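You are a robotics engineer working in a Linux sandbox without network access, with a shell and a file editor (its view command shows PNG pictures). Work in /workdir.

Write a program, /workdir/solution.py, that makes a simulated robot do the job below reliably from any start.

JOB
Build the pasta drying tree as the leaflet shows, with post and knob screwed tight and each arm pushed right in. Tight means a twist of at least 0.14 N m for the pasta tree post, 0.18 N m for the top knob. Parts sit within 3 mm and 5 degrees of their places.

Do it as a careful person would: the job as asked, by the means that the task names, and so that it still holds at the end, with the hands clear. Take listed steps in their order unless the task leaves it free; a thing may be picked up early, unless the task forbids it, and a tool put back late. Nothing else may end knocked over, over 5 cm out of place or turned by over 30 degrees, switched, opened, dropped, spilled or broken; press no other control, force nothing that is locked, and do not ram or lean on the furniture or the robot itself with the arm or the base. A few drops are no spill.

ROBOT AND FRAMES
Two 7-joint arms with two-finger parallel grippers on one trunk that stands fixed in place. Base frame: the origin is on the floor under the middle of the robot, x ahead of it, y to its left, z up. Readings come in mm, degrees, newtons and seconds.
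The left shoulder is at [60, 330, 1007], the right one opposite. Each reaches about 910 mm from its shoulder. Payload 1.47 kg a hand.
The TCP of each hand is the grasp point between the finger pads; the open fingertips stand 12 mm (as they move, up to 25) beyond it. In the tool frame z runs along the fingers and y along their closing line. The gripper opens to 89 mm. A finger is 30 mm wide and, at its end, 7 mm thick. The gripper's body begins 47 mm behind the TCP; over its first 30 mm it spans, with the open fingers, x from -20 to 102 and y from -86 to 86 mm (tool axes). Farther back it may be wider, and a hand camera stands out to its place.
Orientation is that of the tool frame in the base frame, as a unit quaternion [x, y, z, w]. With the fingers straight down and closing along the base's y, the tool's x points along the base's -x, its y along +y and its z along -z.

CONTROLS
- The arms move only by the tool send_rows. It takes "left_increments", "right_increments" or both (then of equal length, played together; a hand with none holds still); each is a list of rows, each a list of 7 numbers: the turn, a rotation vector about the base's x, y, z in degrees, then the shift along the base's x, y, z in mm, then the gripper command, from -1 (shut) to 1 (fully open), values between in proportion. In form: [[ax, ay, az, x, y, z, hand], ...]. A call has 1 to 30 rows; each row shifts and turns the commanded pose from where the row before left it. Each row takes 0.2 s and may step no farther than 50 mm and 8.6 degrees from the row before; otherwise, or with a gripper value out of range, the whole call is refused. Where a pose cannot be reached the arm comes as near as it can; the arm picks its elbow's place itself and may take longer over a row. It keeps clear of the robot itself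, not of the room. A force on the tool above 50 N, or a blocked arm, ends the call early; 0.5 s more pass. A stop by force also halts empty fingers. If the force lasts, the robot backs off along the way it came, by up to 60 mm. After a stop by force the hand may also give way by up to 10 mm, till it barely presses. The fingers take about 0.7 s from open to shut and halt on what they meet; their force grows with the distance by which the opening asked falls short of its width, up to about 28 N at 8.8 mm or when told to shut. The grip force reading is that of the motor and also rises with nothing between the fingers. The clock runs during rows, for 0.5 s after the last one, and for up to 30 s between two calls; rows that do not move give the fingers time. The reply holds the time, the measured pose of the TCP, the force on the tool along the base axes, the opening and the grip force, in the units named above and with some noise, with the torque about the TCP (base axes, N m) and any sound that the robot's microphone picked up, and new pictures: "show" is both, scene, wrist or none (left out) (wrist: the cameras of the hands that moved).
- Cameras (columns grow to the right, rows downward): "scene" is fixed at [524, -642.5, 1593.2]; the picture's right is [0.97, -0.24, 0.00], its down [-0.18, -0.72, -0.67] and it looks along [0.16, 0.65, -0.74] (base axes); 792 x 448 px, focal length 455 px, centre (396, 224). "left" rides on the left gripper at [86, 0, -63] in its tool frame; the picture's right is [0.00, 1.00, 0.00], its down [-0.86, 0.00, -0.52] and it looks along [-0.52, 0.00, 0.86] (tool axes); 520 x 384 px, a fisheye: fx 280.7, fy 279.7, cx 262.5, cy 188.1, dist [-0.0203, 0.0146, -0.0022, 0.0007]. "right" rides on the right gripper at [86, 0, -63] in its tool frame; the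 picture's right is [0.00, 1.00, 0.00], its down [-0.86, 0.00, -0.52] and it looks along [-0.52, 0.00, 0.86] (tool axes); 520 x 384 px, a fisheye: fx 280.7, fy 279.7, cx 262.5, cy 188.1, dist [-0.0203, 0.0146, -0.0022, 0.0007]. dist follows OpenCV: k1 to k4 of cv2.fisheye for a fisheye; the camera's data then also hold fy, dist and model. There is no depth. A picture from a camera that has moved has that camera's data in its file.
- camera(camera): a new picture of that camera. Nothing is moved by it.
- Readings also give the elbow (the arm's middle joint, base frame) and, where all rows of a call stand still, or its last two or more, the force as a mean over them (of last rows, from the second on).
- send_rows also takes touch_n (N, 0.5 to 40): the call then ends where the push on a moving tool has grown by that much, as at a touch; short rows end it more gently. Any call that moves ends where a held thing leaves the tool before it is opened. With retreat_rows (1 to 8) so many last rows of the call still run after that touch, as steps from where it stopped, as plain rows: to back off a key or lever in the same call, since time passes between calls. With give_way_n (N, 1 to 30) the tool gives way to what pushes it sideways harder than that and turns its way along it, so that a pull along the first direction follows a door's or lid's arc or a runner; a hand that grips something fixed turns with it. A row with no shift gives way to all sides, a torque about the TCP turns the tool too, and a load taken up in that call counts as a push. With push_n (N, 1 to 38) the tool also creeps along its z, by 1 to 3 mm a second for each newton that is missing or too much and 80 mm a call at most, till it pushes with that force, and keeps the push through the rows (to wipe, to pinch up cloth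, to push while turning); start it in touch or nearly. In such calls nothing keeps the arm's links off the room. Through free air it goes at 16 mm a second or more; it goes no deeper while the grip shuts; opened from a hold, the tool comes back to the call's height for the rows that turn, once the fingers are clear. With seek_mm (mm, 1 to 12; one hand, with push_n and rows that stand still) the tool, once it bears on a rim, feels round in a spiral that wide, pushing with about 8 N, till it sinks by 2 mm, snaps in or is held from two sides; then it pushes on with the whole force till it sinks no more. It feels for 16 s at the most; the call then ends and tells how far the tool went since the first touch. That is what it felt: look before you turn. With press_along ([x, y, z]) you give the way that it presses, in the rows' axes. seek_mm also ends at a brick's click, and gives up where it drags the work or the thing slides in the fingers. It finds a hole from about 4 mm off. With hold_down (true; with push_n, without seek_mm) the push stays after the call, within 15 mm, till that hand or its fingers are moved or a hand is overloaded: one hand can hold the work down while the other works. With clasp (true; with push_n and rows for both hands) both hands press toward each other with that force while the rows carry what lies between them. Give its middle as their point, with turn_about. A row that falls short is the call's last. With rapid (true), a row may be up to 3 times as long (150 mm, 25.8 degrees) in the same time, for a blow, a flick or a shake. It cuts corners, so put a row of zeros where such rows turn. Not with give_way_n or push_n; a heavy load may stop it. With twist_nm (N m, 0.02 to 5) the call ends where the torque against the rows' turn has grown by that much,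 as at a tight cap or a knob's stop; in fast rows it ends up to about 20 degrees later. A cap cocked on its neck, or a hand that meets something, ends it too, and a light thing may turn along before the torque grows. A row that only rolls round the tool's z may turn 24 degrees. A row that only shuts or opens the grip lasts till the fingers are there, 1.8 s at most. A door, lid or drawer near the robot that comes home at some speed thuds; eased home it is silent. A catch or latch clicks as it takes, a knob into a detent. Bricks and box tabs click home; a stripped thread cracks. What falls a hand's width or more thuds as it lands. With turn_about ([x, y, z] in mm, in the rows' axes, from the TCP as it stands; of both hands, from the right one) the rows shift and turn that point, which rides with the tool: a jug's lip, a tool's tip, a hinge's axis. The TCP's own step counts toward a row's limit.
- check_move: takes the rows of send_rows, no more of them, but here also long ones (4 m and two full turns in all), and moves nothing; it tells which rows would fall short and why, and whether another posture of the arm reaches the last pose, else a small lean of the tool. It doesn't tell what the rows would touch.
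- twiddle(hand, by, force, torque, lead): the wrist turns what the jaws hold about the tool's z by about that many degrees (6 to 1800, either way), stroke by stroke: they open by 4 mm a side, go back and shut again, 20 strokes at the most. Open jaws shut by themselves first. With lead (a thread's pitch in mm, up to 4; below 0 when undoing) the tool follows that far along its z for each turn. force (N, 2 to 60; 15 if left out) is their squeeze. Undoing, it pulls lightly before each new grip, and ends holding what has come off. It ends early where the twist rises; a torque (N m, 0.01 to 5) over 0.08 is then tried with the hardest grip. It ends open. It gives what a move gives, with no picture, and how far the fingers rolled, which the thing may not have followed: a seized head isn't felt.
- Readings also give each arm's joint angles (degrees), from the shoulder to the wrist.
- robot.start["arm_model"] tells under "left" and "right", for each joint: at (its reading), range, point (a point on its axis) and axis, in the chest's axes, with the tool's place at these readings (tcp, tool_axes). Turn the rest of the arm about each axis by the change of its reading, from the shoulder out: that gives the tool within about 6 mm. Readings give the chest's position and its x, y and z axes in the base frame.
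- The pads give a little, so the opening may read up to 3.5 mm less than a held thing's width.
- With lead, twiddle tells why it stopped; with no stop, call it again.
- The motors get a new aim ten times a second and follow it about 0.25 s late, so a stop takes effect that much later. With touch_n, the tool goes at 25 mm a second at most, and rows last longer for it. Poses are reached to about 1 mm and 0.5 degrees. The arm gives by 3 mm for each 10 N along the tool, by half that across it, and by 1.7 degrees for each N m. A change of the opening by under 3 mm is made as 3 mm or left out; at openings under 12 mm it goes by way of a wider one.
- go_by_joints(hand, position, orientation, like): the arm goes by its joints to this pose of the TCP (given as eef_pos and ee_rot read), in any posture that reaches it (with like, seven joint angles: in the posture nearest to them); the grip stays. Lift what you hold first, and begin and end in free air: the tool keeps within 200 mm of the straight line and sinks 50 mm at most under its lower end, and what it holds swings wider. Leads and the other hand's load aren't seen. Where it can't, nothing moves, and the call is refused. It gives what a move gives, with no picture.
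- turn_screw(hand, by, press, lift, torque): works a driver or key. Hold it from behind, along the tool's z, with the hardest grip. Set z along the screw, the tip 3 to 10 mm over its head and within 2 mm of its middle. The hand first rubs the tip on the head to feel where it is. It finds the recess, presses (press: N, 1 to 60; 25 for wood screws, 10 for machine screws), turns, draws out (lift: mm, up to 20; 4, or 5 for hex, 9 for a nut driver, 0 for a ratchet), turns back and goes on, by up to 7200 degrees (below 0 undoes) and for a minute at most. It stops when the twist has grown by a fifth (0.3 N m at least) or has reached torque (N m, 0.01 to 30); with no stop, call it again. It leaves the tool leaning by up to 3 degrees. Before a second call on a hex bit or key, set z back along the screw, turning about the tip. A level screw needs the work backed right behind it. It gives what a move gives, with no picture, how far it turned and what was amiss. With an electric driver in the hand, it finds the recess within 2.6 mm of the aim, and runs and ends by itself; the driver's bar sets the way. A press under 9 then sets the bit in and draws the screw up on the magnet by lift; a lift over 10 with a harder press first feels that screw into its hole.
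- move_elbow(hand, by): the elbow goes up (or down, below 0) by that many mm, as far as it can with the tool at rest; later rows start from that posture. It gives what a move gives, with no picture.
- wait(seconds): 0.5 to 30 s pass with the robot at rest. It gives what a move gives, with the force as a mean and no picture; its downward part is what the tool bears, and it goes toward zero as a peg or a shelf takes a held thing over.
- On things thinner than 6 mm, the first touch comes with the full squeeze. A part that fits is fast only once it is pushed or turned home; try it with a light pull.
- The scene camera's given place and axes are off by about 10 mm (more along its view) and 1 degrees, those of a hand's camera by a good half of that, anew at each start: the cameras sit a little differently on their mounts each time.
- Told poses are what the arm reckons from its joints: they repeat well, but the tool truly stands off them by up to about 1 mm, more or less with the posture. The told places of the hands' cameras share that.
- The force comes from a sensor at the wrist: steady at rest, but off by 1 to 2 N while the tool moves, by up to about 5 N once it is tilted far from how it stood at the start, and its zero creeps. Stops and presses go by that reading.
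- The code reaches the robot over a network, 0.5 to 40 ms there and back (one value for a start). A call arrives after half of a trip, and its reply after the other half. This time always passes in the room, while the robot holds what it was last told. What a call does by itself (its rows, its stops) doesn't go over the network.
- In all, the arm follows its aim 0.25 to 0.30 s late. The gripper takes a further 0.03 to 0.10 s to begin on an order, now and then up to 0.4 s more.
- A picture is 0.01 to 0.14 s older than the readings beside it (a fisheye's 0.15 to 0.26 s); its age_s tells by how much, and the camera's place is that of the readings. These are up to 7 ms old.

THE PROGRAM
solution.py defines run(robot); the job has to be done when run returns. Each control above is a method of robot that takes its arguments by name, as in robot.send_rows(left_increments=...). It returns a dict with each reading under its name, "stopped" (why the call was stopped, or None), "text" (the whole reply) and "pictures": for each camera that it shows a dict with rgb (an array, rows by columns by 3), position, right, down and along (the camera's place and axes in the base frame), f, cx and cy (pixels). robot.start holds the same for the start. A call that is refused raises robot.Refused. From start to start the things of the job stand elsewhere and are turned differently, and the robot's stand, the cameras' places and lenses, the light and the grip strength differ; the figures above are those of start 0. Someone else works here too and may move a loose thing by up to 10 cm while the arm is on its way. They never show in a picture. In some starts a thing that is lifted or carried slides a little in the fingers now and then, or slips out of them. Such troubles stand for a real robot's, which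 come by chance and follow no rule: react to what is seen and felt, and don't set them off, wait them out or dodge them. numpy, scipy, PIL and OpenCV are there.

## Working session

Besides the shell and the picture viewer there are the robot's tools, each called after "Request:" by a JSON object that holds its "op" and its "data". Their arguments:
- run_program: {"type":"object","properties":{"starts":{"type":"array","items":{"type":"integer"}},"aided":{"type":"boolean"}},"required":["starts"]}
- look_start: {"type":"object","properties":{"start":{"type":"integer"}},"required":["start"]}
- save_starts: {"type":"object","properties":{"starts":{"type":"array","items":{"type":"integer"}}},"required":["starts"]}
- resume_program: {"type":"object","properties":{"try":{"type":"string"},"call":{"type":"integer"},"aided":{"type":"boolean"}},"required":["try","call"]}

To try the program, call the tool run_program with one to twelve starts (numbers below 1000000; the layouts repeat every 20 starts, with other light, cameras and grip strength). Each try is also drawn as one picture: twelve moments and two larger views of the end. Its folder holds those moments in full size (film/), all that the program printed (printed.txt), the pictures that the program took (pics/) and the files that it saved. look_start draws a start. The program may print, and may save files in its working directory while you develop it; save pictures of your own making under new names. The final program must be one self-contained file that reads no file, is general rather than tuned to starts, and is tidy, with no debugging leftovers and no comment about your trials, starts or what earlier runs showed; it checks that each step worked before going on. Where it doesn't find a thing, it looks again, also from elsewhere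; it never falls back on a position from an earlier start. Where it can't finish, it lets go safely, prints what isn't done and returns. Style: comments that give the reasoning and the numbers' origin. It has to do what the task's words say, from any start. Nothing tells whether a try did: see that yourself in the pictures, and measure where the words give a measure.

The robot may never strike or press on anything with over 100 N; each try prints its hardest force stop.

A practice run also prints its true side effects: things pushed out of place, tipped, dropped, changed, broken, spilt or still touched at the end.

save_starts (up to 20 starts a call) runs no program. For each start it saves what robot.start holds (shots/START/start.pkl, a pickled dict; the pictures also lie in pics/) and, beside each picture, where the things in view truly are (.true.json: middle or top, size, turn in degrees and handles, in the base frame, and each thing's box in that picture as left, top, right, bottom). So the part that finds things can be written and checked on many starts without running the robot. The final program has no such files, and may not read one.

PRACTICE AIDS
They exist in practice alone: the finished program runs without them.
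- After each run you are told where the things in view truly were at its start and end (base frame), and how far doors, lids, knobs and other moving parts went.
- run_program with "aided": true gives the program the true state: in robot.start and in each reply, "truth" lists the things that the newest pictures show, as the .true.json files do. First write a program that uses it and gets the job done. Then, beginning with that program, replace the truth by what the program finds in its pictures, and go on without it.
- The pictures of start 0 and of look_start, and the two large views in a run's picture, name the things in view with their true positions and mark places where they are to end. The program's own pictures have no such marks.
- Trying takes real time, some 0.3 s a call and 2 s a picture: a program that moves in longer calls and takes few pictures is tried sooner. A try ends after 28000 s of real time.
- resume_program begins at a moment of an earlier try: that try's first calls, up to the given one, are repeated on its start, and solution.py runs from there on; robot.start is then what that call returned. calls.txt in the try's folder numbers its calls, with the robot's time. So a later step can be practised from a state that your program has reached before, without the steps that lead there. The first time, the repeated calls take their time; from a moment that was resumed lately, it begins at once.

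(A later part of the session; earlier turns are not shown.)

```bash
cd /workdir && cat src/d_hand.py src/e_tree.py
```

```text
# ---------------------------------------------------------------- a hand

class Setback(Exception):
    """A step didn't work out this time."""


class Shortfall(Setback):
    """The arm couldn't get there from its present posture."""


WIDE = 88.8     # the fingers' full opening


def facing(tool):
    """The azimuth that a tool pose made by lean() looks towards."""
    return azimuth_of(tool.R[:, 1]) + 90


def hand_boxes(gap):
    """Both fingers, the palm with the camera, and the wrist, as boxes in the tool frame."""
    fingers = gripper_boxes(gap)
    mirrored = [(xs, (-ys[1], -ys[0]), zs) for xs, ys, zs in fingers]
    return fingers + mirrored + [((-20, 102), (-45, 45), (-77, -47)),
                                 ((-45, 110), (-50, 50), (-130, -77)),
                                 ((-50, 50), (-50, 50), (-300, -130))]


def clearance(tool, gap, points):
    """How far the nearest of the points is from the hand."""
    if not len(points):
        return np.inf
    boxes = np.array(hand_boxes(gap), float)
    local = tool.inverse()(points)[:, None]
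    outside = np.maximum(np.maximum(boxes[..., 0] - local, local - boxes[..., 1]), 0)
    return float(np.linalg.norm(outside, axis=2).min())


class Hand:
    def __init__(self, robot, side, readings):
        self.robot, self.side, self.readings = robot, side, readings
        self.sign = 1 if side == LEFT else -1
        self.shoulder = vec(60, 330 * self.sign, 1007)
        self.opening = WIDE
        self.mount, self.tint = np.zeros(6), 0.0
        self.part, self.hold = None, None       # what it holds, and that in the tool frame
        self.origin = None                      # the tool pose that puts it back

    def reading(self, name):
        return np.array(self.readings[f"{self.side}_{name}"], float)

    @property
    def pose(self):
        return Pose(self.reading("eef_pos"), Rotation.from_quat(self.reading("ee_rot")).as_matrix())

    @property
    def gap(self):
        return float(self.reading("finger_gap"))

    @property
    def load(self):
        """What the hand holds, as a list of (part, pose)."""
        return [(self.part, self.pose * self.hold)] if self.part else []

    @property
    def twisted(self):
        """The arm's three rolling joints drift as it works, towards their stops at 175."""
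        joints = self.reading("joint angles")
        return np.abs(joints[::2]).max() > 75 or joints[5] < 0

    def bearing(self, point):
        return azimuth_of(point - self.shoulder)

    def reaches(self, tool):
        """From the arm's model: the wrist lies 247 behind the TCP and 76 off the tool's line,
        and gets 649 from the shoulder. 630 keeps the elbow bent."""
        q = tool.inverse()(self.shoulder) + vec(0, 0, 247)
        return np.hypot(np.hypot(q[0], q[1]) - 76, q[2]) < 630

    def within_reach(self, tool):
        """The pose, drawn level towards the shoulder as far as that takes."""
        way = -heading(self.bearing(tool.p))
        return tool.shifted(way * next((d for d in range(0, 300, 5)
                                        if self.reaches(tool.shifted(way * d))), 0))

    def rows(self, start, goal, step, turn_step=8.0):
        twist = np.r_[turn_between(start.R, goal.R), goal.p - start.p]
        count = int(max(1, np.ceil(norm(twist[:3]) / turn_step), np.ceil(norm(twist[3:]) / step)))
        return [twist / count] * count

    def send(self, rows, **options):
        """Plays rows of (turn, shift) with the present opening. Tells whether they were stopped."""
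        grip = min(self.opening / (WIDE / 2) - 1, 1.0)
        rows = [[*map(float, row), float(grip)] for row in rows]
        for i in range(0, len(rows), 30):
            reply = self.robot.send_rows(**{self.side + "_increments": rows[i:i + 30]}, **options)
            self.readings.update(reply)
            if reply["stopped"]:
                break
        if self.part and (self.gap < self.part.width / 3 or "left the" in str(reply["stopped"])):
            name, self.part = self.part.name, None
            raise Setback(f"the {name} slipped out of the fingers")
        return bool(reply["stopped"])

    def move(self, *goals, step=40.0, exact=False):
        """Goes through free air by way of the goals. The arm sags by 1 to 3 mm, differently
        from place to place, so an exact move ends with corrections."""
        path = [self.pose, *goals]
        rows = [row for a, b in zip(path, path[1:]) for row in self.rows(a, b, step)]
        for _ in range(3 if exact else 1):
            if self.send(rows + [np.zeros(6)] * exact):
                raise Setback(f"the {self.side} hand met something on its way")
            rows = self.rows(self.pose, goals[-1], step)
            if norm(rows[0][3:]) < 0.6 and norm(rows[0][:3]) < 0.35:
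                break
        if norm(self.pose.p - goals[-1].p) > 15:
            raise Shortfall(f"the {self.side} hand fell short of its aim")

    def shift(self, by, step=20.0):
        self.move(self.pose.shifted(by), step=step)

    def feel(self, by, force, step=5.0):
        """Shifts till it touches something with that force. Tells whether it did."""
        return self.send(self.rows(self.pose, self.pose.shifted(by), step), touch_n=force)

    def stir(self, radius, press):
        """One small level circle, pressing that many mm on downwards."""
        path = [vec(0, 0, 0), *(radius * heading(a) - press * UP for a in range(0, 361, 45)),
                -press * UP]
        self.send([np.r_[0, 0, 0, step] for step in np.diff(path, axis=0)])

    def swing(self, centre, degrees, step=8.0, **options):
        """Turns about the vertical line through `centre`. Tells whether it was stopped."""
        count = int(np.ceil(abs(degrees) / step))
        return self.send([vec(0, 0, degrees / count, 0, 0, 0)] * count,
                         turn_about=at_height(centre - self.pose.p, 0).tolist(), **options)

    def open(self, width):
        self.part, self.opening = None, width
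        self.send([np.zeros(6)])

    def shut_on(self, width):
        """Shuts the fingers. Tells whether they met something that wide (the pads give 3.5)."""
        self.open(0)
        return -4.5 < self.gap - width < 3

    def look(self):
        """A picture may be 0.26 s older than its readings, so the hand has to be at rest."""
        for _ in range(4):
            before = self.pose
            self.send([np.zeros(6)])
            if norm(self.pose.p - before.p) < 0.6:
                break
        picture = self.robot.camera(camera=self.side)["pictures"][self.side]
        return View(picture, self.pose, self.gap, self.mount, self.tint)

    def take_posture(self, goal):
        """Goes to the goal by the joints, ending with the elbow up and the wrist untwisted."""
        try:
            self.readings.update(self.robot.go_by_joints(
                hand=self.side, position=goal.p.tolist(),
                orientation=Rotation.from_matrix(goal.R).as_quat().tolist(),
                like=[10 - 10 * self.sign, 0, 0, 110, 0, 70, 0]))
        except self.robot.Refused:
            self.move(goal)


# ---------------------------------------------------------------- the tree so far

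SEAT = 10.5     # an arm that is right in ends this far from the tree's axis


def surface(things):
    """Points on the (part, pose) pairs, close enough together to check a hand's clearance."""
    points = [np.empty((0, 3))]
    for part, pose in things:
        for solid in part.solids:
            low, high = solid[:, 2].min(), solid[:, 2].max()
            if part.sides:
                base = solid[:part.sides]
                solid = np.vstack(np.linspace(base, np.roll(base, 1, axis=0), 8, endpoint=False))
            else:
                radius = np.linalg.norm(solid[:, :2], axis=1).max()
                solid = ring(radius, 0, int(8 + radius))
            heights = np.linspace(low, high, int((high - low) / 8) + 2)
            points += [pose(solid * [1, 1, 0] + z * UP) for z in heights]
    return np.vstack(points)


class Tree:
    """What has been built, in a frame under the foot's middle that turns with the hubs."""

    def __init__(self, foot):
        self.frame = foot
        self.stack = {FOOT: standing([0, 0, 0])}
        self.arms = {HEX: {}, SQUARE: {}}       # for each hub, its arms by the number of the hole

    def point(self, z):
        return at_height(self.frame.p, z)

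    def pose_of(self, part):
        return self.frame * self.stack[part]

    def add(self, part, yaw=0.0, above=0.0):
        self.stack[part] = self.frame.inverse() * standing(self.point(TREE_Z[part] + above), yaw)

    def free_holes(self, hub):
        return [hole for hole in range(hub.sides) if hole not in self.arms[hub]]

    def hole_azimuth(self, hub, hole):
        """The way in which an arm is pushed into that hole."""
        return self.pose_of(hub).yaw + hole * 360 / hub.sides

    def arm_pose(self, hub, hole, part, tip=SEAT):
        """An arm in line with the hole, its tip that far from the axis."""
        azimuth = self.hole_azimuth(hub, hole)
        centre = self.pose_of(hub).p - heading(azimuth) * (tip + part.length / 2)
        return lying(centre, azimuth)

    def arm_things(self):
        return [(part, self.arm_pose(hub, hole, part))
                for hub, arms in self.arms.items() for hole, part in arms.items()]

    def things(self):
        return [(part, self.pose_of(part)) for part in self.stack] + self.arm_things()

    def shape(self, parts):
        """These parts of the stack as one."""
        places = [(part, self.stack[part]) for part in parts]
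        return Part("tree", "dark", 200, [pose(s) for part, pose in places for s in part.solids],
                    [(pose(line), normals @ pose.R.T)
                     for part, pose in places for line, normals in part.marks])

    def locate(self, view, others=(), spin=False, reach=11):
        """Brings the frame up to date from a picture; its turn only with `spin`, which needs
        a good view of a hub. Tells whether the tree was seen there."""
        freedom = SLIDE + (SPIN if spin and HEX in self.stack else [])
        frame, score = fit([view], self.shape(self.stack), self.frame, freedom, reach,
                           self.arm_things() + list(others))
        if score > 0.5:
            self.frame = frame
        return score > 0.5

    def measure(self, view, part, freedom):
        """Fits one part of the stack by itself. Returns its pose and its agreement."""
        pose = self.pose_of(part)
        others = [(other, place) for other, place in self.things() if other is not part]
        pose, score = fit([view], part, pose, freedom, 7, others)
        return pose, score * (colour_share(view, part, pose, others) > 0.5)
```

```bash
cd /workdir && cat src/f_job.py
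```

```text
# ---------------------------------------------------------------- grasps

HIGH = 1085.0       # at this height the fingers pass over the finished tree
HOVER = 55.0        # from this far over a grasp they pass over whatever lies in the trays
CAMERA = vec(86, 0, -63)


def aimed_at(target, azimuth, tilt, distance):
    """The tool pose whose camera has the target in the middle of its picture."""
    R = lean(azimuth, tilt)
    return Pose(target - R @ (distance * vec(-0.52, 0, 0.86) + CAMERA), R)


def grasps(hand, part, pose):
    """The tool poses and openings that take a resting part so that it can be fitted, best first.
    The TCP lies over the part's middle so that the fingertips keep 2 mm off the tray."""
    ahead = hand.bearing(pose.p)
    if part is POST:        # fingers down, so that the post stands upright in a level hand
        azimuth = azimuth_of(pose.axis)
        return [(Pose(pose(vec(0, 0, -30)) + 8 * UP, lean(azimuth, 0)), 48)]
    if part in (LONG, SHORT):
        azimuth = ahead + wrap(azimuth_of(pose.axis) - ahead, 180)
        return [(Pose(pose.p + 13.5 * UP, lean(azimuth, 45)), 24)]
    if part.sides:          # across a pair of faces
        period = 360 / part.sides
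        first = ahead + wrap(pose.yaw + 90 - ahead, period)
        azimuths = first + period * vec(0, 1, -1, 2, -2)
    else:
        azimuths = ahead + vec(0, 20, -20, 40, -40, 60, -60, 80, -80)
    rise = {SPACER: 12, KNOB: 15}.get(part, 16)
    tilt = 56 if part is HEX else 40    # it goes far down the post, which must pass the palm
    return [(Pose(pose.p + rise * UP, lean(azimuth, tilt)), part.width + spare)
            for spare in (24, 12) for azimuth in sorted(azimuths, key=lambda a: abs(a - ahead))]


def centred(hold, part):
    """A part's pose in the tool frame once the fingers have drawn it to their middle."""
    R = hold.R
    if part.length > 100:       # along the pads, pointing forward
        axis = unit(hold.axis * [1, 0, 1]) * np.sign(hold.axis[0])
        R = np.column_stack([np.cross([0, -1, 0], axis), [0, -1, 0], axis])
    if part.sides:
        R = R @ turn(UP, wrap(azimuth_of(R[1]), 360 / part.sides))
    return Pose(hold.p * [1, 0, 1], R)


# ---------------------------------------------------------------- the job

class Job:
    def __init__(self, robot):
        readings = dict(robot.start)
        self.left, self.right = (Hand(robot, side, readings) for side in (LEFT, RIGHT))
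        self.tree = None
        self.trays = {}
        self.tried = None       # the part or the hole that an unfinished step was working on

    # ---- getting about

    def park(self, hand):
        """Out of the other hand's way, beside the shoulder."""
        spot = Pose([540, 480 * hand.sign, HIGH], lean(0, 31))
        if norm(hand.pose.p - spot.p) > 20:
            with suppress(Shortfall):
                self.rise(hand)
                hand.move(spot)
        if hand.twisted or norm(hand.pose.p - spot.p) > 20:
            hand.take_posture(spot)

    def call(self, hand):
        """Gets the hand ready for a step."""
        self.park(self.right if hand is self.left else self.left)
        if hand.twisted:
            self.park(hand)
        return hand

    def rise(self, hand, z=HIGH):
        """Straight up, or towards the shoulder where the arm's reach asks for it."""
        tool = hand.pose
        if tool.p[2] < z - 10:
            hand.move(hand.within_reach(Pose(at_height(tool.p, z), tool.R)), step=30)

    def calibrate(self, hand):
        for y in (120, 0, 240, -120):
            hand.move(Pose([560, y * hand.sign, 1060], lean(0, 31)))
            view = hand.look()
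            hand.tint = table_tint(view)
            view = View(view.picture, view.tool, view.gap, hand.mount, hand.tint)
            for foot in guesses(view, FOOT, resting_poses(FOOT)[0], 1, ()):
                if colour_share(view, FOOT, foot) < 0.6:
                    continue
                views = [view]
                # The foot falls in another part of each picture: azimuth, tilt, distance, aim.
                for azimuth, tilt, distance, aside in ((-35, 50, 300, (0, 70)), (0, 20, 260, (-40, 0)),
                                                       (35, 45, 300, (0, -70)), (0, 45, 230, (20, 0))):
                    azimuth += hand.bearing(foot.p)
                    target = standing(foot.p, azimuth)(vec(*aside, 28))
                    hand.move(aimed_at(target, azimuth, tilt, distance))
                    views.append(hand.look())
                mount, foot, score = calibrate(views, foot)
                if score > 0.3:     # lower if the foot was moved between the pictures
                    hand.mount = mount
                    return foot
        raise Setback("the foot wasn't found")

    def get_ready(self):
        for hand in (self.left, self.right):
            hand.take_posture(Pose([560, 280 * hand.sign, 1060], lean(0, 31)))
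        for hand in (self.right, self.left):
            foot = self.calibrate(self.call(hand))
        self.tree = Tree(foot)
        # The trays lie to the two sides of the foot.
        self.trays = {hand: foot.p + vec(0, 310 * hand.sign, 0) for hand in (self.left, self.right)}

    # ---- picking up

    def survey(self, hand, part):
        """Looks over the hand's tray, then round it, till such a part is seen. Returns their
        poses, nearest to the tree first, and the other loose parts."""
        kinds = (POST, LONG) if hand is self.left else (HEX, SQUARE, SPACER, KNOB, SHORT)
        for dx, dy in ((0, 0), (-70, -130), (70, 110), (70, -130), (-70, 110)):
            spot = self.trays[hand] + vec(dx - 96, dy * hand.sign, 0)
            self.rise(hand)
            hand.move(Pose(at_height(spot, 1070), lean(0, 22)))
            view, built = hand.look(), self.tree.things()
            loose = [(kind, pose) for kind in kinds if self.missing(kind)
                     for pose in find(view, kind, self.missing(kind), built)]
            poses = [pose for kind, pose in loose if kind is part]
            if poses:
                return sorted(poses, key=lambda p: norm((p.p - self.tree.frame.p)[:2])), loose
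        raise Setback(f"no {part.name} was found")

    def missing(self, part):
        if part in (LONG, SHORT):
            hub = HEX if part is LONG else SQUARE
            return hub.sides - len(self.tree.arms[hub])
        return int(part not in self.tree.stack)

    def choose_grasp(self, hand, part, pose, neighbours, spoilt):
        """The first grasp in reach that keeps the hand clear of everything else."""
        points = surface(neighbours + self.tree.things())
        for tool, opening in grasps(hand, part, pose):
            path = [tool.shifted(UP * z) for z in (0, 20, HOVER)]
            if (all(hand.reaches(p) and clearance(p, opening, points) > 2 for p in path)
                    and not any(norm(tool.p - s.p) < 5 and norm(turn_between(s.R, tool.R)) < 5
                                for s in spoilt)):
                return tool, opening
        return None

    def pick(self, hand, part):
        spoilt = []
        for _ in range(8):
            poses, loose = self.survey(hand, part)
            for pose in poses:
                neighbours = [thing for thing in loose if thing[1] is not pose]
                if self.choose_grasp(hand, part, pose, neighbours, spoilt):
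                    if self.take(hand, part, pose, neighbours, spoilt):
                        return
                    break
        raise Setback(f"the {part.name} couldn't be picked up")

    def take(self, hand, part, pose, neighbours, spoilt):
        """Someone may move the part meanwhile, so it is looked at again from just above and
        from between the fingers. Tells whether it is in the hand."""
        tool, hand.opening = self.choose_grasp(hand, part, pose, neighbours, spoilt)
        hand.move(hand.within_reach(Pose(at_height(tool.p, 1000), lean(facing(tool), 40))),
                  tool.shifted(HOVER * UP))
        pose, score = refit(hand.look(), part, pose)
        grasp = score and self.choose_grasp(hand, part, pose, neighbours, spoilt)
        if not grasp:
            return False
        tool, hand.opening = grasp
        hand.move(tool.shifted(HOVER * UP), exact=True)
        if hand.feel(-HOVER * UP, 4):
            spoilt.append(tool)
        else:
            hand.move(tool, exact=True)
            seen, score = refit(hand.look(), part, pose)
            if score and norm(seen.p - pose.p) < 3:
                hold = centred(hand.pose.inverse() * seen, part)
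                if hand.shut_on(part.width):
                    hand.part, hand.hold, hand.origin = part, hold, hand.pose
                    hand.shift(HOVER * UP, step=12)
                    return True
                hand.open(grasp[1])
        hand.shift(HOVER * UP)
        return False

    def put_back(self, hand):
        """Sets what the hand holds down where it was taken."""
        origin, width = hand.origin, hand.part.width
        self.rise(hand)
        hand.move(hand.within_reach(Pose(at_height(origin.p, 1000), origin.R)), step=30)
        hand.move(origin.shifted(HOVER * UP), exact=True)
        hand.feel(-(HOVER + 3) * UP, 4)
        hand.open(width + 14)
        hand.shift(HOVER * UP)

    def check_hold(self, hand, view):
        """A part may slide between the pads or turn about their closing line. One picture tells
        that only roughly, so the hold is changed only for one that fits it much better."""
        tool, part = view.tool, hand.part
        freedom = shifts(2, tool.R[:, 0], tool.R[:, 2])
        if part not in (KNOB, SPACER):      # these show a tilt too poorly
            freedom += turns(2, tool.R[:, 1])
        pose, score = fit([view], part, tool * hand.hold, freedom, 11)
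        if score > max(0.6, agreement(view, part, tool * hand.hold) + 0.4):
            hand.hold = tool.inverse() * pose

    def sight_tree(self, hand, spin=False):
        """Looks at the tree, and at what the hand holds, from where the hand is."""
        view = hand.look()
        if hand.part:
            self.check_hold(hand, view)
        if not self.tree.locate(view, hand.load, spin):
            raise Setback("the tree isn't where it was")
        return view

    # ---- the stack

    def over_tree(self, hand, z, azimuth, back=0.0):
        """The tool pose that holds its part upright on the tree's axis, or `back` short of it."""
        tool = standing(self.tree.point(z)) * hand.hold.inverse()
        return tool.swung(self.tree.frame.p, azimuth - facing(tool)).shifted(-back * heading(azimuth))

    def lower(self, hand, z):
        """Lowers the part till it rests, which has to be at about that height. Where it catches
        on an edge, ever wider circles find the way; the foot would slide under a harder search."""
        def left():
            return hand.load[0][1].p[2] - z

        for radius in (1.5, 2.5, 3.5, 0):
            if left() < 10 or not hand.feel((7 - left()) * UP, 4):
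                hand.feel(-(left() + 4) * UP, 3, step=1.5)
            if left() < 2.5 or not radius:
                break
            hand.stir(radius, 2)
        if abs(left()) > 2.5:
            raise Setback(f"the {hand.part.name} didn't go on")

    def inspect(self, hand, part, above=0.0):
        """Looks at a part of the stack from the side, then from two other sides if need be.
        Tells whether it is there, standing about that much over its final height."""
        tree = self.tree
        spot = tree.point(TREE_Z[HEX if part is POST else min(part, SPACER, key=TREE_Z.get)])
        for aside in (0, 25, -25):
            self.rise(hand)
            hand.move(aimed_at(spot, hand.bearing(spot) + aside, 70, 230))
            view = self.sight_tree(hand, spin=True)
            pose, score = tree.measure(view, part, SLIDE + RISE + (SPIN if part.sides else []))
            if score > 0.5 and abs(pose.p[2] - TREE_Z[part] - above) < 3.5:
                if part is SQUARE:
                    tree.add(part, pose.yaw)
                return True
        return False

    def confirm(self, hand, part, yaw=0.0, above=0.0):
        """Takes the part into the tree's model, provided that it is seen there."""
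        self.tree.add(part, yaw, above)
        seen = False
        try:
            seen = self.inspect(hand, part, above)
        finally:
            if not seen:
                del self.tree.stack[part]
        return seen

    def set_post(self):
        hand = self.call(self.left)
        if self.tried is POST and self.confirm(hand, POST, above=5):
            return
        self.pick(hand, POST)
        azimuth = hand.bearing(self.tree.frame.p)
        hand.move(Pose(at_height(hand.pose.p - vec(40, 0, 0), 930), lean(facing(hand.pose), 20)),
                  step=25)
        hand.move(self.over_tree(hand, 945, azimuth, back=100), step=25)
        self.sight_tree(hand)
        self.tried = POST
        hand.move(self.over_tree(hand, 945, azimuth), self.over_tree(hand, 927, azimuth),
                  step=20, exact=True)
        self.lower(hand, TREE_Z[POST] + 5)
        hand.open(60)
        hand.shift(-70 * heading(azimuth))
        if not self.confirm(hand, POST, above=5):
            raise Setback("the post isn't seen on the foot")

    def thread(self, part):
        """Puts a hub, the spacer or the knob on the post."""
        hand, tree = self.call(self.right), self.tree
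        above = 6 if part is KNOB else 0
        if self.tried is part and self.confirm(hand, part, self.yaw, above):
            return
        self.pick(hand, part)
        z = TREE_Z[POST] + 130 - part.low + 10      # the post's stud ends 130 over its middle
        azimuth = hand.bearing(tree.frame.p)
        if part is SQUARE:      # two of its faces lie along two of the six-sided hub's
            yaw = (self.over_tree(hand, z, azimuth) * hand.hold).yaw
            azimuth += wrap(tree.pose_of(HEX).yaw - yaw, 30)
        stand_off = self.over_tree(hand, z, azimuth, back=70)
        self.rise(hand, stand_off.p[2] + 10)
        hand.move(stand_off, step=30)
        self.sight_tree(hand)
        self.tried, self.yaw = part, hand.load[0][1].yaw
        hand.move(self.over_tree(hand, z, azimuth), step=20, exact=True)
        self.lower(hand, TREE_Z[part] + above)
        hand.open(part.width + 20)
        if not self.confirm(hand, part, self.yaw, above):
            raise Setback(f"the {part.name} isn't seen on the post")

    def stroke(self, hand, width, degrees, step, twist):
        """Grips, turns clockwise and lets go. Returns after how many degrees the twist had grown
        by that much, or None. The arm keeps to the axis only within 2 mm, which nearly tips the
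        tree; pressing down by 3 mm, about 4 N, keeps the foot flat and in its place."""
        if not hand.shut_on(width):
            raise Setback("the fingers missed what they were to turn")
        start = facing(hand.pose)
        hand.send([vec(0, 0, 0, 0, 0, -3)])
        # The sensor's zero shifts by up to 0.07 N m in 40 degrees, so each piece starts afresh.
        pieces = int(np.ceil(degrees / 40))
        stopped = any(hand.swing(self.tree.frame.p, -degrees / pieces, step, twist_nm=twist)
                      for _ in range(pieces))
        turned = wrap(start - facing(hand.pose))
        hand.send([vec(0, 0, 0, 0, 0, 3)])
        hand.open(width + 14)
        return turned if stopped else None

    def screw(self, part, turns_needed, twist):
        """Turns the post or the knob clockwise, stroke by stroke, till it takes that twist.
        The post is taken by its thick part, since the fingers would slip on the thin one."""
        tree = self.tree
        z, tilt, play = (885, 75, 5) if part is POST else (TREE_Z[KNOB] + 15, 35, 6)

        def at(azimuth, height):
            return Pose(tree.point(height), lean(azimuth, tilt))

        def span(hand):
            ahead = hand.bearing(tree.frame.p)
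            return [ahead + a for a in range(-60, 61, 4) if hand.reaches(at(ahead + a, z + play))]

        hands = (self.left, self.right) if part is POST else (self.right, self.left)
        hand = self.call(max(hands, key=lambda h: len(span(h))))
        start, sweep = span(hand)[-1], np.ptp(span(hand))
        middle = start - sweep / 2
        stand_off = at(middle, z + 40).shifted(-70 * heading(middle))
        self.rise(hand)
        hand.opening = part.width + 24
        hand.move(Pose(at_height(stand_off.p, HIGH), stand_off.R), stand_off)
        self.sight_tree(hand)
        hand.move(at(middle, z + 40), at(middle, z + play), step=20)
        for count in range(int(360 * (turns_needed + 3) / sweep)):
            above = max(0.0, 1 - count * sweep / 360 / turns_needed) * play
            tree.add(part, above=above)
            hand.move(at(start, z + above), exact=True)
            stiff = self.stroke(hand, part.width, sweep, 8.0, 0.13) is not None
            if stiff or count % 3 == 0:
                hand.move(at(middle, z + above))
                self.sight_tree(hand)
            # It is tight once a slow stroke meets the whole twist almost without turning.
            for _ in range(3 * stiff):
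                hand.move(at(middle, z + above), exact=True)
                turned = self.stroke(hand, part.width, 30, 1.0, twist)
                if turned is None:
                    break
                if turned < 8:
                    tree.add(part)
                    hand.move(stand_off, step=20)
                    if self.inspect(hand, part):
                        return
                    raise Setback(f"the {part.name} is stiff, but isn't seen to be right down")
        raise Setback(f"the {part.name} didn't get tight")

    # ---- the arms

    def tip(self, hand, hub, hole):
        """How far the tip of the held arm is from the tree's axis."""
        way = heading(self.tree.hole_azimuth(hub, hole))
        return (self.tree.pose_of(hub).p - hand.load[0][1].p) @ way - hand.part.length / 2

    def push(self, hand, hub, hole):
        """Pushes the held arm on till it stops; the tree tips at 4 N. Tells whether it is
        well inside the hub."""
        way = heading(self.tree.hole_azimuth(hub, hole))
        for _ in range(3):
            touched = hand.feel(way * (self.tip(hand, hub, hole) - SEAT + 6), 3, step=1.5)
            tip = self.tip(hand, hub, hole)
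            if not SEAT + 2 < tip < hub.width / 2 - 4:      # else it is in the hole and rubs
                break
        return touched and tip < hub.width / 2 - 8

    def enter(self, hand, hub, hole):
        """Feels the held arm into the hole. It slides in freely from within about 1 mm, and from
        a little more above, since it can dip between the pads."""
        tree, clear = self.tree, hub.width / 2 + 4
        way = heading(tree.hole_azimuth(hub, hole))
        side = np.cross(UP, way)
        for aside, above in ((0, 1.2), (0, 2.6), (0, 0), (1.3, 1.5), (-1.3, 1.5), (0, 4), (0, -1.4),
                             (1.3, 3.5), (-1.3, 3.5), (1.3, 0), (-1.3, 0), (2.5, 1.5), (-2.5, 1.5)):
            start = tree.arm_pose(hub, hole, hand.part, clear).shifted(aside * side + above * UP)
            hand.move(start * hand.hold.inverse(), step=10, exact=True)
            if self.push(hand, hub, hole):
                return
            hand.shift(-way * (clear - self.tip(hand, hub, hole)), step=5)
        hand.shift(-way * 15)
        raise Setback(f"a {hand.part.name} didn't go in")

    def sight_arm(self, hand, hub, hole, part):
        """Looks down on the outer end of an arm in the hub, where its droop doesn't alter the
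        reading. Returns how far its tip is from the axis, or None if there is no arm."""
        tree = self.tree
        azimuth = tree.hole_azimuth(hub, hole)
        end = tree.arm_pose(hub, hole, part)(-part.length / 2 * UP)
        hand.opening = 50
        hand.move(Pose(end + 60 * UP, lean(azimuth, 55)))
        view = self.sight_tree(hand, spin=True)
        expected = tree.arm_pose(hub, hole, part)
        others = [(other, pose) for other, pose in tree.things() if norm(pose.p - expected.p) > 1]
        freedom = shifts(5, expected.axis) + shifts(1, expected.R[:, 1], UP) + turns(1, UP)
        pose, score = max((fit([view], part, expected.shifted(-out * expected.axis), freedom, 7, others)
                           for out in (0, 7, 14)), key=lambda f: f[1])
        if score < 0.55 or colour_share(view, part, pose, others) < 0.5:
            return None
        return (tree.pose_of(hub).p - pose.p) @ expected.axis - part.length / 2

    def regrip(self, hand, hub, hole, part, tip):
        """Takes hold of an arm that is in the hub."""
        pose = self.tree.arm_pose(hub, hole, part, tip).shifted(-1.5 * UP)
        tool = Pose(pose.p + 13.5 * UP, lean(self.tree.hole_azimuth(hub, hole), 45))
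        hand.opening = 30
        hand.move(tool.shifted(40 * UP), tool, step=20, exact=True)
        if not hand.shut_on(part.width):
            raise Setback(f"the fingers missed the {part.name}")
        hand.part, hand.hold, hand.origin = part, hand.pose.inverse() * pose, None

    def add_arm(self, hand, hub, part):
        """The far holes are out of reach, so each arm serves as a handle that brings the next
        hole round: clockwise, which can only tighten the post and the knob."""
        tree, period = self.tree, 360 / hub.sides
        ahead = self.call(hand).bearing(tree.frame.p)
        hole, tip = self.tried, None
        if hole is not None:
            self.rise(hand)
            tip = self.sight_arm(hand, hub, hole, part)
        if tip is not None:
            self.regrip(hand, hub, hole, part, tip)
        else:
            tree.arms[hub].pop(hole, None)
            self.tried = None
            self.pick(hand, part)
            hole = min(tree.free_holes(hub),
                       key=lambda h: abs(wrap(tree.hole_azimuth(hub, h) - ahead - 8)))
            above, near = (tree.arm_pose(hub, hole, part, tip).shifted(z * UP) * hand.hold.inverse()
                           for tip, z in ((95, 45), (hub.width / 2 + 15, 0)))
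            self.rise(hand, above.p[2] + 10)
            hand.move(above, near, step=30)
            self.sight_tree(hand, spin=True)
            self.tried = hole
            self.enter(hand, hub, hole)
            hand.origin = None
        tree.arms[hub][hole] = part
        by = min(((tree.hole_azimuth(hub, h) - ahead - period / 2 + 10) % 360 - 10
                  for h in tree.free_holes(hub)), default=0)
        if by > 5:
            start = facing(hand.pose)
            try:
                hand.swing(tree.frame.p, -by - 3, step=4)       # the hole has 3 degrees of play
            finally:
                tree.frame = tree.frame.swung(tree.frame.p, min(wrap(facing(hand.pose) - start) + 3, 0))
        hand.feel(heading(facing(hand.pose)) * 20, 3, step=1.5)
        hand.open(24)
        hand.shift(40 * UP)
        limit = SEAT + (2.5 if tip is None else 4)
        tip = self.sight_arm(hand, hub, hole, part)
        if tip is None or tip > limit:
            raise Setback(f"a {part.name} isn't seen to be right in")

    # ---- the whole

    def back_off(self):
        """Leaves both hands empty and parked: loose parts go back, the tree is let go."""
        for hand in (self.left, self.right):
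            for _ in range(3):
                with suppress(Setback):
                    if hand.part and hand.origin:
                        self.put_back(hand)
                    if not hand.opening:
                        hand.open(min(hand.gap + 20, WIDE))
                    self.park(hand)
                    break

    def attempt(self, step, *details):
        self.tried = None
        for tries_left in range(6)[::-1]:
            try:
                return step(*details)
            except Setback:
                self.back_off()
                if not tries_left:
                    raise

    def steps(self):
        """The leaflet's steps. The twists lie 0.06 N m over the job's, for the sensor's error."""
        yield "finding the foot", self.get_ready
        yield "the post on the foot", self.set_post
        yield "the post tight", self.screw, POST, 4, 0.2
        for part in (HEX, SPACER, SQUARE, KNOB):
            yield f"the {part.name} on the post", self.thread, part
        yield "the knob tight", self.screw, KNOB, 6, 0.25
        for hand, hub, part in ((self.left, HEX, LONG), (self.right, SQUARE, SHORT)):
            for number in range(hub.sides):
                yield f"{part.name} {number + 1}", self.add_arm, hand, hub, part


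def run(robot):
    job = Job(robot)
    steps = list(job.steps())
    try:
        while steps:
            job.attempt(*steps[0][1:])
            steps.pop(0)
    except Setback as trouble:
        print(f"Gave up: {trouble}. Not done:", ", ".join(step[0] for step in steps))
    job.back_off()
```

```bash
cd /workdir && cat src/c_view.py
```

```text
# ---------------------------------------------------------------- pictures

class View:
    """One picture of a hand camera, with the tool's pose and the fingers' gap at the time."""

    def __init__(self, picture, tool, gap, mount, tint):
        axes = np.column_stack([picture[key] for key in ("right", "down", "along")])
        self.told = Pose(picture["position"], Rotation.from_matrix(axes).as_matrix())
        self.focal = vec(picture["f"], picture["fy"])
        self.centre = vec(picture["cx"], picture["cy"])
        self.dist = np.array(picture["dist"])
        self.picture, self.rgb, self.tool, self.gap = picture, picture["rgb"], tool, gap
        self.remount(mount)

        r, g, b = cv2.split(cv2.GaussianBlur(self.rgb.astype(np.float32), (0, 0), 0.7))
        # Colour counts more than brightness in an edge, so shadows' borders are weak.
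        self.tones = cv2.merge([r - b, r - g, 0.2 * (r + g + b)])
        # Log ratios don't change with the light's strength. Warmth: trays -0.2, fingers 0.1,
        # woods over 0.4. Redness over that of the table (`tint`): dark wood 0.24, knob over 0.5.
        red, yellow = np.log((r + 8) / (g + 8)), np.log((g + 8) / (b + 8))
        self.warm = np.clip((red + yellow - 0.15) / 0.2, 0, 1)
        self.redness = red - 0.65 * yellow
        dark = np.clip((self.redness - tint - 0.08) / 0.1, 0, 1)
        bright = np.clip((self.redness - tint - 0.36) / 0.14, 0, 1)
        self.colours = {"pale": self.warm * (1 - dark), "dark": self.warm * (dark - bright),
                        "red": bright}

        # What the fingers, the lens's rim and the palm (at the bottom) hide. Before the mount
        # is known the fingers may stand 25 pixels off.
        mask = self.cover([tool(box(*b) * [1, side, 1]) for b in gripper_boxes(gap)
                           for side in (1, -1)], 3 if mount.any() else 25)
        rows, columns = np.indices(mask.shape)
        mask[np.hypot(columns - self.centre[0], rows - self.centre[1]) > 285] = 1
        mask[:3] = mask[-22:] = mask[:, :3] = mask[:, -3:] = 1
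        self.blind = np.float32(mask)

    def remount(self, mount):
        """`mount` corrects the camera's told place: shift (mm) and turn (degrees), own axes."""
        self.eye = self.told * Pose(mount[:3], turn(mount[3:], 1))

    def project(self, points):
        q = (points - self.eye.p) @ self.eye.R
        r = np.hypot(q[..., 0], q[..., 1]) + 1e-9
        angle = np.arctan2(r, q[..., 2])
        scale = angle * (1 + np.polyval([*self.dist[::-1], 0], angle ** 2)) / r
        return q[..., :2] * scale[..., None] * self.focal + self.centre

    @staticmethod
    def sample(image, pixels, outside=0.0):
        grid = np.float32(pixels).reshape(-1, pixels.shape[-2], 2)
        values = cv2.remap(image, grid, None, cv2.INTER_LINEAR, borderValue=outside)
        return values.reshape(pixels.shape[:-1] + image.shape[2:])

    def sees(self, points, others=()):
        """Which points are in the picture and behind neither the hand nor `others`."""
        seen = self.sample(self.blind, self.project(points), 1.0) < 0.1
        for part, pose in others:
            back = pose.inverse()
            seen &= ~part.hides(back(self.eye.p), back(points), 1.0)
        return seen

    def spread(self, line, step):
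        """Points about `step` pixels apart along a polyline, with its direction there."""
        lengths = np.linalg.norm(np.diff(self.project(line), axis=0), axis=1) + 1e-9
        ends = np.cumsum(lengths)
        at = np.arange(min(step, ends[-1]) / 2, ends[-1], step)
        i = np.searchsorted(ends, at)
        side = line[i + 1] - line[i]
        return line[i + 1] - side * ((ends[i] - at) / lengths[i])[:, None], unit(side)

    def silhouette(self, corners, step):
        """The outline of a convex solid: the hull of its corners as seen from the camera."""
        rays = unit(corners - self.eye.p)
        ahead = unit(rays.mean(0))
        across = unit(np.cross(self.eye.R[:, 1], ahead))
        flat = rays @ np.column_stack([across, np.cross(ahead, across)])
        flat *= 1000 / np.maximum(rays @ ahead, 0.02)[:, None]
        hull = cv2.convexHull(np.float32(flat), returnPoints=False)[:, 0]
        return self.spread(corners[np.append(hull, hull[0])], step)

    def cover(self, solids, margin=0):
        """The mask of the pixels that these solids fill."""
        mask = np.zeros(self.rgb.shape[:2], np.uint8)
        for corners in solids:
            outline = self.project(self.silhouette(corners, 3)[0])
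            cv2.fillPoly(mask, [np.int32(np.round(outline))], 1)
        return cv2.dilate(mask, np.ones((2 * margin + 1,) * 2, np.uint8))

    def contour(self, part, pose, others=(), step=2.0):
        """Points of the part's outline and marks that can be seen, with their directions."""
        pieces = [self.silhouette(pose(solid), step) for solid in part.solids]
        for line, normals in part.marks:
            line = pose(line)
            if np.all(normals @ pose.R.T @ unit(self.eye.p - line.mean(0)) > 0.25):
                pieces.append(self.spread(line, step))
        points, ways = (np.vstack(arrays) for arrays in zip(*pieces))
        seen = self.sees(points, others)
        if len(part.solids) > 1:
            back = pose.inverse()
            seen &= ~part.hides(back(self.eye.p), back(points), -0.3)
        return points[seen], ways[seen]

    def edges(self, points, ways, reach):
        """The strongest edge near each point, across its line: pixel, normal and strength."""
        pixels = self.project(points)
        normals = unit(self.project(points + 0.1 * ways) - pixels + 1e-12)[:, ::-1] * [1, -1]
        steps = np.arange(-reach - 1.5, reach + 1.6, 0.5)
        profile = self.sample(self.tones, pixels[:, None] + steps[:, None] * normals[:, None])
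        slope = np.linalg.norm(profile[:, 3:] - profile[:, :-3], axis=2)
        steps = steps[:-3] + 0.75
        peaks = slope[:, 1:-1] * (slope[:, 1:-1] >= slope[:, :-2]) * (slope[:, 1:-1] > slope[:, 2:])
        k = np.argmax(peaks / (1 + (steps[1:-1] / reach) ** 2), axis=1)
        n = np.arange(len(points))
        a, b, c = slope[n, k], slope[n, k + 1], slope[n, k + 2]
        offset = steps[k + 1] + 0.25 * np.clip((a - c) / np.minimum(a - 2 * b + c, -1e-6), -1, 1)
        return pixels + offset[:, None] * normals, normals, peaks[n, k]


# ---------------------------------------------------------------- fitting shapes to edges

def shifts(size, *ways):
    return [np.r_[size * np.asarray(way, float), 0, 0, 0] for way in ways]


def turns(size, *axes):
    return [np.r_[0, 0, 0, size * np.asarray(axis, float)] for axis in axes]


# Twists (shift, turn) that a fit may use; their size is about what the start may be off by.
SLIDE, RISE, SPIN = shifts(5, [1, 0, 0], [0, 1, 0]), shifts(3, UP), turns(5, UP)
WEAK_EDGE = 6.0     # the grain of the picture makes slopes of up to about 5


def robust_step(residuals, count, strength, reach):
    """One linearised least-squares step that discounts weak edges and far ones."""
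    r = residuals(np.zeros(count))
    J = np.column_stack([(residuals(e * 0.01) - r) / 0.01 for e in np.eye(count)])
    x = np.zeros(count)
    for _ in range(10):
        w = np.clip(strength / 20, 0, 1) / (1 + ((r + J @ x) / (0.45 * reach)) ** 2) ** 2
        x = -np.linalg.solve(J.T @ (J * w[:, None]) + 0.5 * np.eye(count), J.T @ (w * r))
    return x


def narrowing(reach):
    return [r for r in (16, 11, 7, 5, 3) if r <= reach] + [2, 2]


def agreement(view, part, pose, others=()):
    """The share of the visible contour that has an edge. The part's two ends and two flanks
    count alike, else any long strip would pass for an arm."""
    points, ways = view.contour(part, pose, others)
    if len(points) < 20:
        return 0.0
    pixels, normals, strength = view.edges(points, ways, 2)
    at = view.project(points)
    good = (np.linalg.norm(pixels - at, axis=1) < 1.0) & (strength > WEAK_EDGE)
    if abs(pose.axis[2]) > 0.7:
        return float(good.mean())
    local = pose.inverse()(points)
    flank = np.abs(ways @ pose.axis) > 0.7
    side = np.where(flank, (points - pose.p) @ np.cross(pose.axis, view.eye.p - pose.p), local[:, 2])
    groups = [good[(flank == f) & ((side > 0) == s)] for f in (0, 1) for s in (0, 1)]
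    shares = [g.mean() for g in groups if len(g) >= 3]
    return float(0.7 * np.mean(shares) + 0.3 * min(shares))


def fit(views, part, pose, freedom, reach=7, others=()):
    """Moves the part by the `freedom` twists till its contour lies on the pictures' edges.
    Returns the pose and its agreement with the last picture."""
    freedom = np.array(freedom)
    for r in narrowing(reach):
        matches = []
        for view in views:
            points, ways = view.contour(part, pose, others)
            if len(points) < 20:
                return pose, 0.0
            matches.append((view, pose.inverse()(points), *view.edges(points, ways, r)))

        def residuals(x):
            moved = pose.nudged(x @ freedom)
            return np.concatenate([np.sum((view.project(moved(local)) - pixels) * normals, 1)
                                   for view, local, pixels, normals, _ in matches])

        strength = np.concatenate([m[-1] for m in matches])
        pose = pose.nudged(robust_step(residuals, len(freedom), strength, r) @ freedom)
    return pose, agreement(views[-1], part, pose, others)


def colour_share(view, part, pose, others=()):
    """How much of the part's place has the part's colour; 0 if little of it is in view."""
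    solids = [pose(solid) for solid in part.solids]
    outline = np.vstack([view.silhouette(solid, 3)[0] for solid in solids])
    covered = view.cover([p(s) for other, p in others for s in other.solids])
    place = (view.cover(solids) > covered) & (view.blind < 0.5)
    if view.sees(outline, others).mean() < 0.3 or not place.any():
        return 0.0
    return float(view.colours[part.colour][place].mean())


def calibrate(views, foot):
    """The camera's mount from pictures of the foot taken with open fingers. The fingers tie
    the camera to the tool, the foot seen from several sides settles how it is turned.
    Returns the mount, the foot's pose and the worst agreement of a picture."""
    first = views[0]
    # The fingers are dark and stay put: the pictures' brightest pixels show them alone.
    fingers = View(dict(first.picture, rgb=np.max([v.rgb for v in views], axis=0)),
                   first.tool, first.gap, np.zeros(6), 0)
    y = first.gap / 2
    pads = [box((-14.75, 14.75), (s * (y + 0.45), s * (y + 8.1)), (-40, 11)) for s in (1, -1)]
    sizes = vec(6, 6, 6, 0.6, 0.6, 0.6, 8, 8)
    state = np.zeros(8)

    def apply(x):
        for view in views + [fingers]:
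            view.remount(x[:6])
        return vec(x[6], x[7], 0)

    for round_, reach in enumerate((16, 11, 7, 3, 7, 5, 3, 2, 2)):
        shift = apply(state)
        matches = []
        for view in views:
            points, ways = view.contour(FOOT, foot.shifted(shift))
            keep = points[:, 2] > (TABLE_Z + 5 if reach < 5 else 0)     # the base lies in shadow
            if keep.any():
                matches.append((view, points[keep] - shift, 1,
                                *view.edges(points[keep], ways[keep], reach)))
        for pad in pads if round_ > 3 else ():
            points, ways = fingers.silhouette(fingers.tool(pad), 1.0)
            local = fingers.tool.inverse()(points)
            # Only near its tip is the pad free of the knuckle; its corners are rounded.
            keep = ((local[:, 2] > np.where(local[:, 0] > 0, 2, -25))
                    & (np.linalg.norm(local[:, None] - pad, axis=2).min(1) > 1.5))
            matches.append((fingers, points[keep], 0,
                            *fingers.edges(points[keep], ways[keep], reach)))

        def residuals(x):
            moved = apply(state + x * sizes)
            return np.concatenate([np.sum((view.project(points + k * moved) - pixels) * normals, 1)
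                                   for view, points, k, pixels, normals, _ in matches])

        state += sizes * robust_step(residuals, 8, np.concatenate([m[-1] for m in matches]), reach)
    foot = foot.shifted(apply(state))
    return state[:6], foot, min(agreement(view, FOOT, foot) for view in views)


# ---------------------------------------------------------------- finding loose parts

def resting_poses(part):
    """The ways a part may rest, each as poses at the origin, one for each yaw to try."""
    def upright(step, period):
        return [standing([0, 0, TRAY_Z - part.low], a) for a in np.arange(0, period, step)]

    def on_side(step, period, z):
        return [lying([0, 0, z], a) for a in np.arange(0, period, step)]

    if part is FOOT:
        return [[standing([0, 0, TABLE_Z])]]
    if part is POST:            # the racks hold its axis 22 above the tray, an arm's 17
        return [on_side(3, 360, TRAY_Z + 22)]
    if part in (LONG, SHORT):
        return [on_side(3, 180, TRAY_Z + 17)]
    if part.sides:
        return [upright(10, 360 / part.sides)]
    return [upright(1, 1), on_side(20, 180 if part is SPACER else 360, TRAY_Z + part.width / 2)]


def footprint_kernel(part, pose, cell):
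    """Weights that give the colour within the part's footprint less that in a band round it."""
    half = int(np.abs(pose(np.vstack(part.solids))[:, :2]).max() / cell) + 5
    fine = np.zeros((4 * (2 * half + 1),) * 2, np.uint8)
    for solid in part.solids:
        corners = np.int32(np.round((pose(solid)[:, :2] / cell + half) * 4 + 1.5))
        cv2.fillConvexPoly(fine, cv2.convexHull(corners), 1)
    away = cv2.distanceTransform(1 - fine, cv2.DIST_L2, 3) * cell / 4
    inside, band = (cv2.resize(np.float32(m), None, fx=0.25, fy=0.25, interpolation=cv2.INTER_AREA)
                    for m in (fine, (away > 2) & (away < 8)))
    return inside / inside.sum() - band / band.sum()


def guesses(view, part, poses, count, others, cell=2.0):
    """The `count` places where the picture, seen from above, best shows the part's footprint."""
    xs, ys = np.arange(440, 1000, cell), view.eye.p[1] + np.arange(-420, 420, cell)
    level = poses[0](vec(0, 0, part.high if part.colour == "dark" else 0))[2]
    pixels = view.project(np.stack([*np.meshgrid(xs, ys), np.full((len(ys), len(xs)), level)], -1))
    hidden = np.maximum(view.blind, view.cover([p(s) for o, p in others for s in o.solids]))
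    plan = view.sample((view.colours[part.colour] - 0.3) * (1 - hidden), pixels)
    best, which = np.full(plan.shape, -1, np.float32), np.zeros(plan.shape, int)
    for i, pose in enumerate(poses):
        score = cv2.filter2D(plan, -1, footprint_kernel(part, pose, cell))
        which[score > best] = i
        best = np.maximum(best, score)
    found = []
    while len(found) < count and best.max() > 0.25:
        row, column = np.unravel_index(np.argmax(best), best.shape)
        pose = poses[which[row, column]].shifted(vec(xs[column], ys[row], 0))
        found.append(pose)
        for solid in part.solids:
            corners = cv2.convexHull(np.int32((pose(solid)[:, :2] - [xs[0], ys[0]]) / cell))
            cv2.fillConvexPoly(best, corners, -1)
            cv2.polylines(best, [corners], True, -1, 5)
    return found


def between_ends(view, part, pose):
    """Slides a long part along its axis to where most of it has its colour."""
    line = pose(np.outer(np.arange(part.low - 30, part.high + 30), UP))
    colour = view.sample((view.colours[part.colour] - 0.5) * (1 - view.blind), view.project(line))
    sums = np.convolve(colour, np.ones(int(part.length)), "valid")
    offsets = np.arange(len(sums)) - 30
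    return pose.shifted(pose.axis * offsets[np.argmax(sums - 0.02 * np.abs(offsets))])


def refit(view, part, pose, others=()):
    """Fits a resting part near `pose`. Returns the pose and a score, 0 if it isn't there."""
    freedom = SLIDE + (SPIN if part.sides or pose.axis[2] < 0.9 else [])
    pose, score = fit([view], part, pose, freedom, 7, others)
    if part.length > 100 and score < 0.9:
        again = fit([view], part, between_ends(view, part, pose), freedom, 5, others)
        pose, score = max((pose, score), again, key=lambda f: f[1])
    return pose, score if score > 0.62 and colour_share(view, part, pose, others) > 0.5 else 0.0


def find(view, part, count=1, others=()):
    """Up to `count` such parts in the picture, the clearest first."""
    fits = [refit(view, part, guess, others) for poses in resting_poses(part)
            for guess in guesses(view, part, poses, count + 2, others)]
    found = []
    for pose, score in sorted(fits, key=lambda f: -f[1]):
        if score and all(norm(pose.p - other.p) > 0.8 * part.width for other in found):
            found.append(pose)
    return found[:count]


def table_tint(view):
    """The redness of the table, which is most of what is warm in an overview."""
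    return float(np.median(view.redness[(view.warm > 0.9) & (view.blind < 0.5)]))
```

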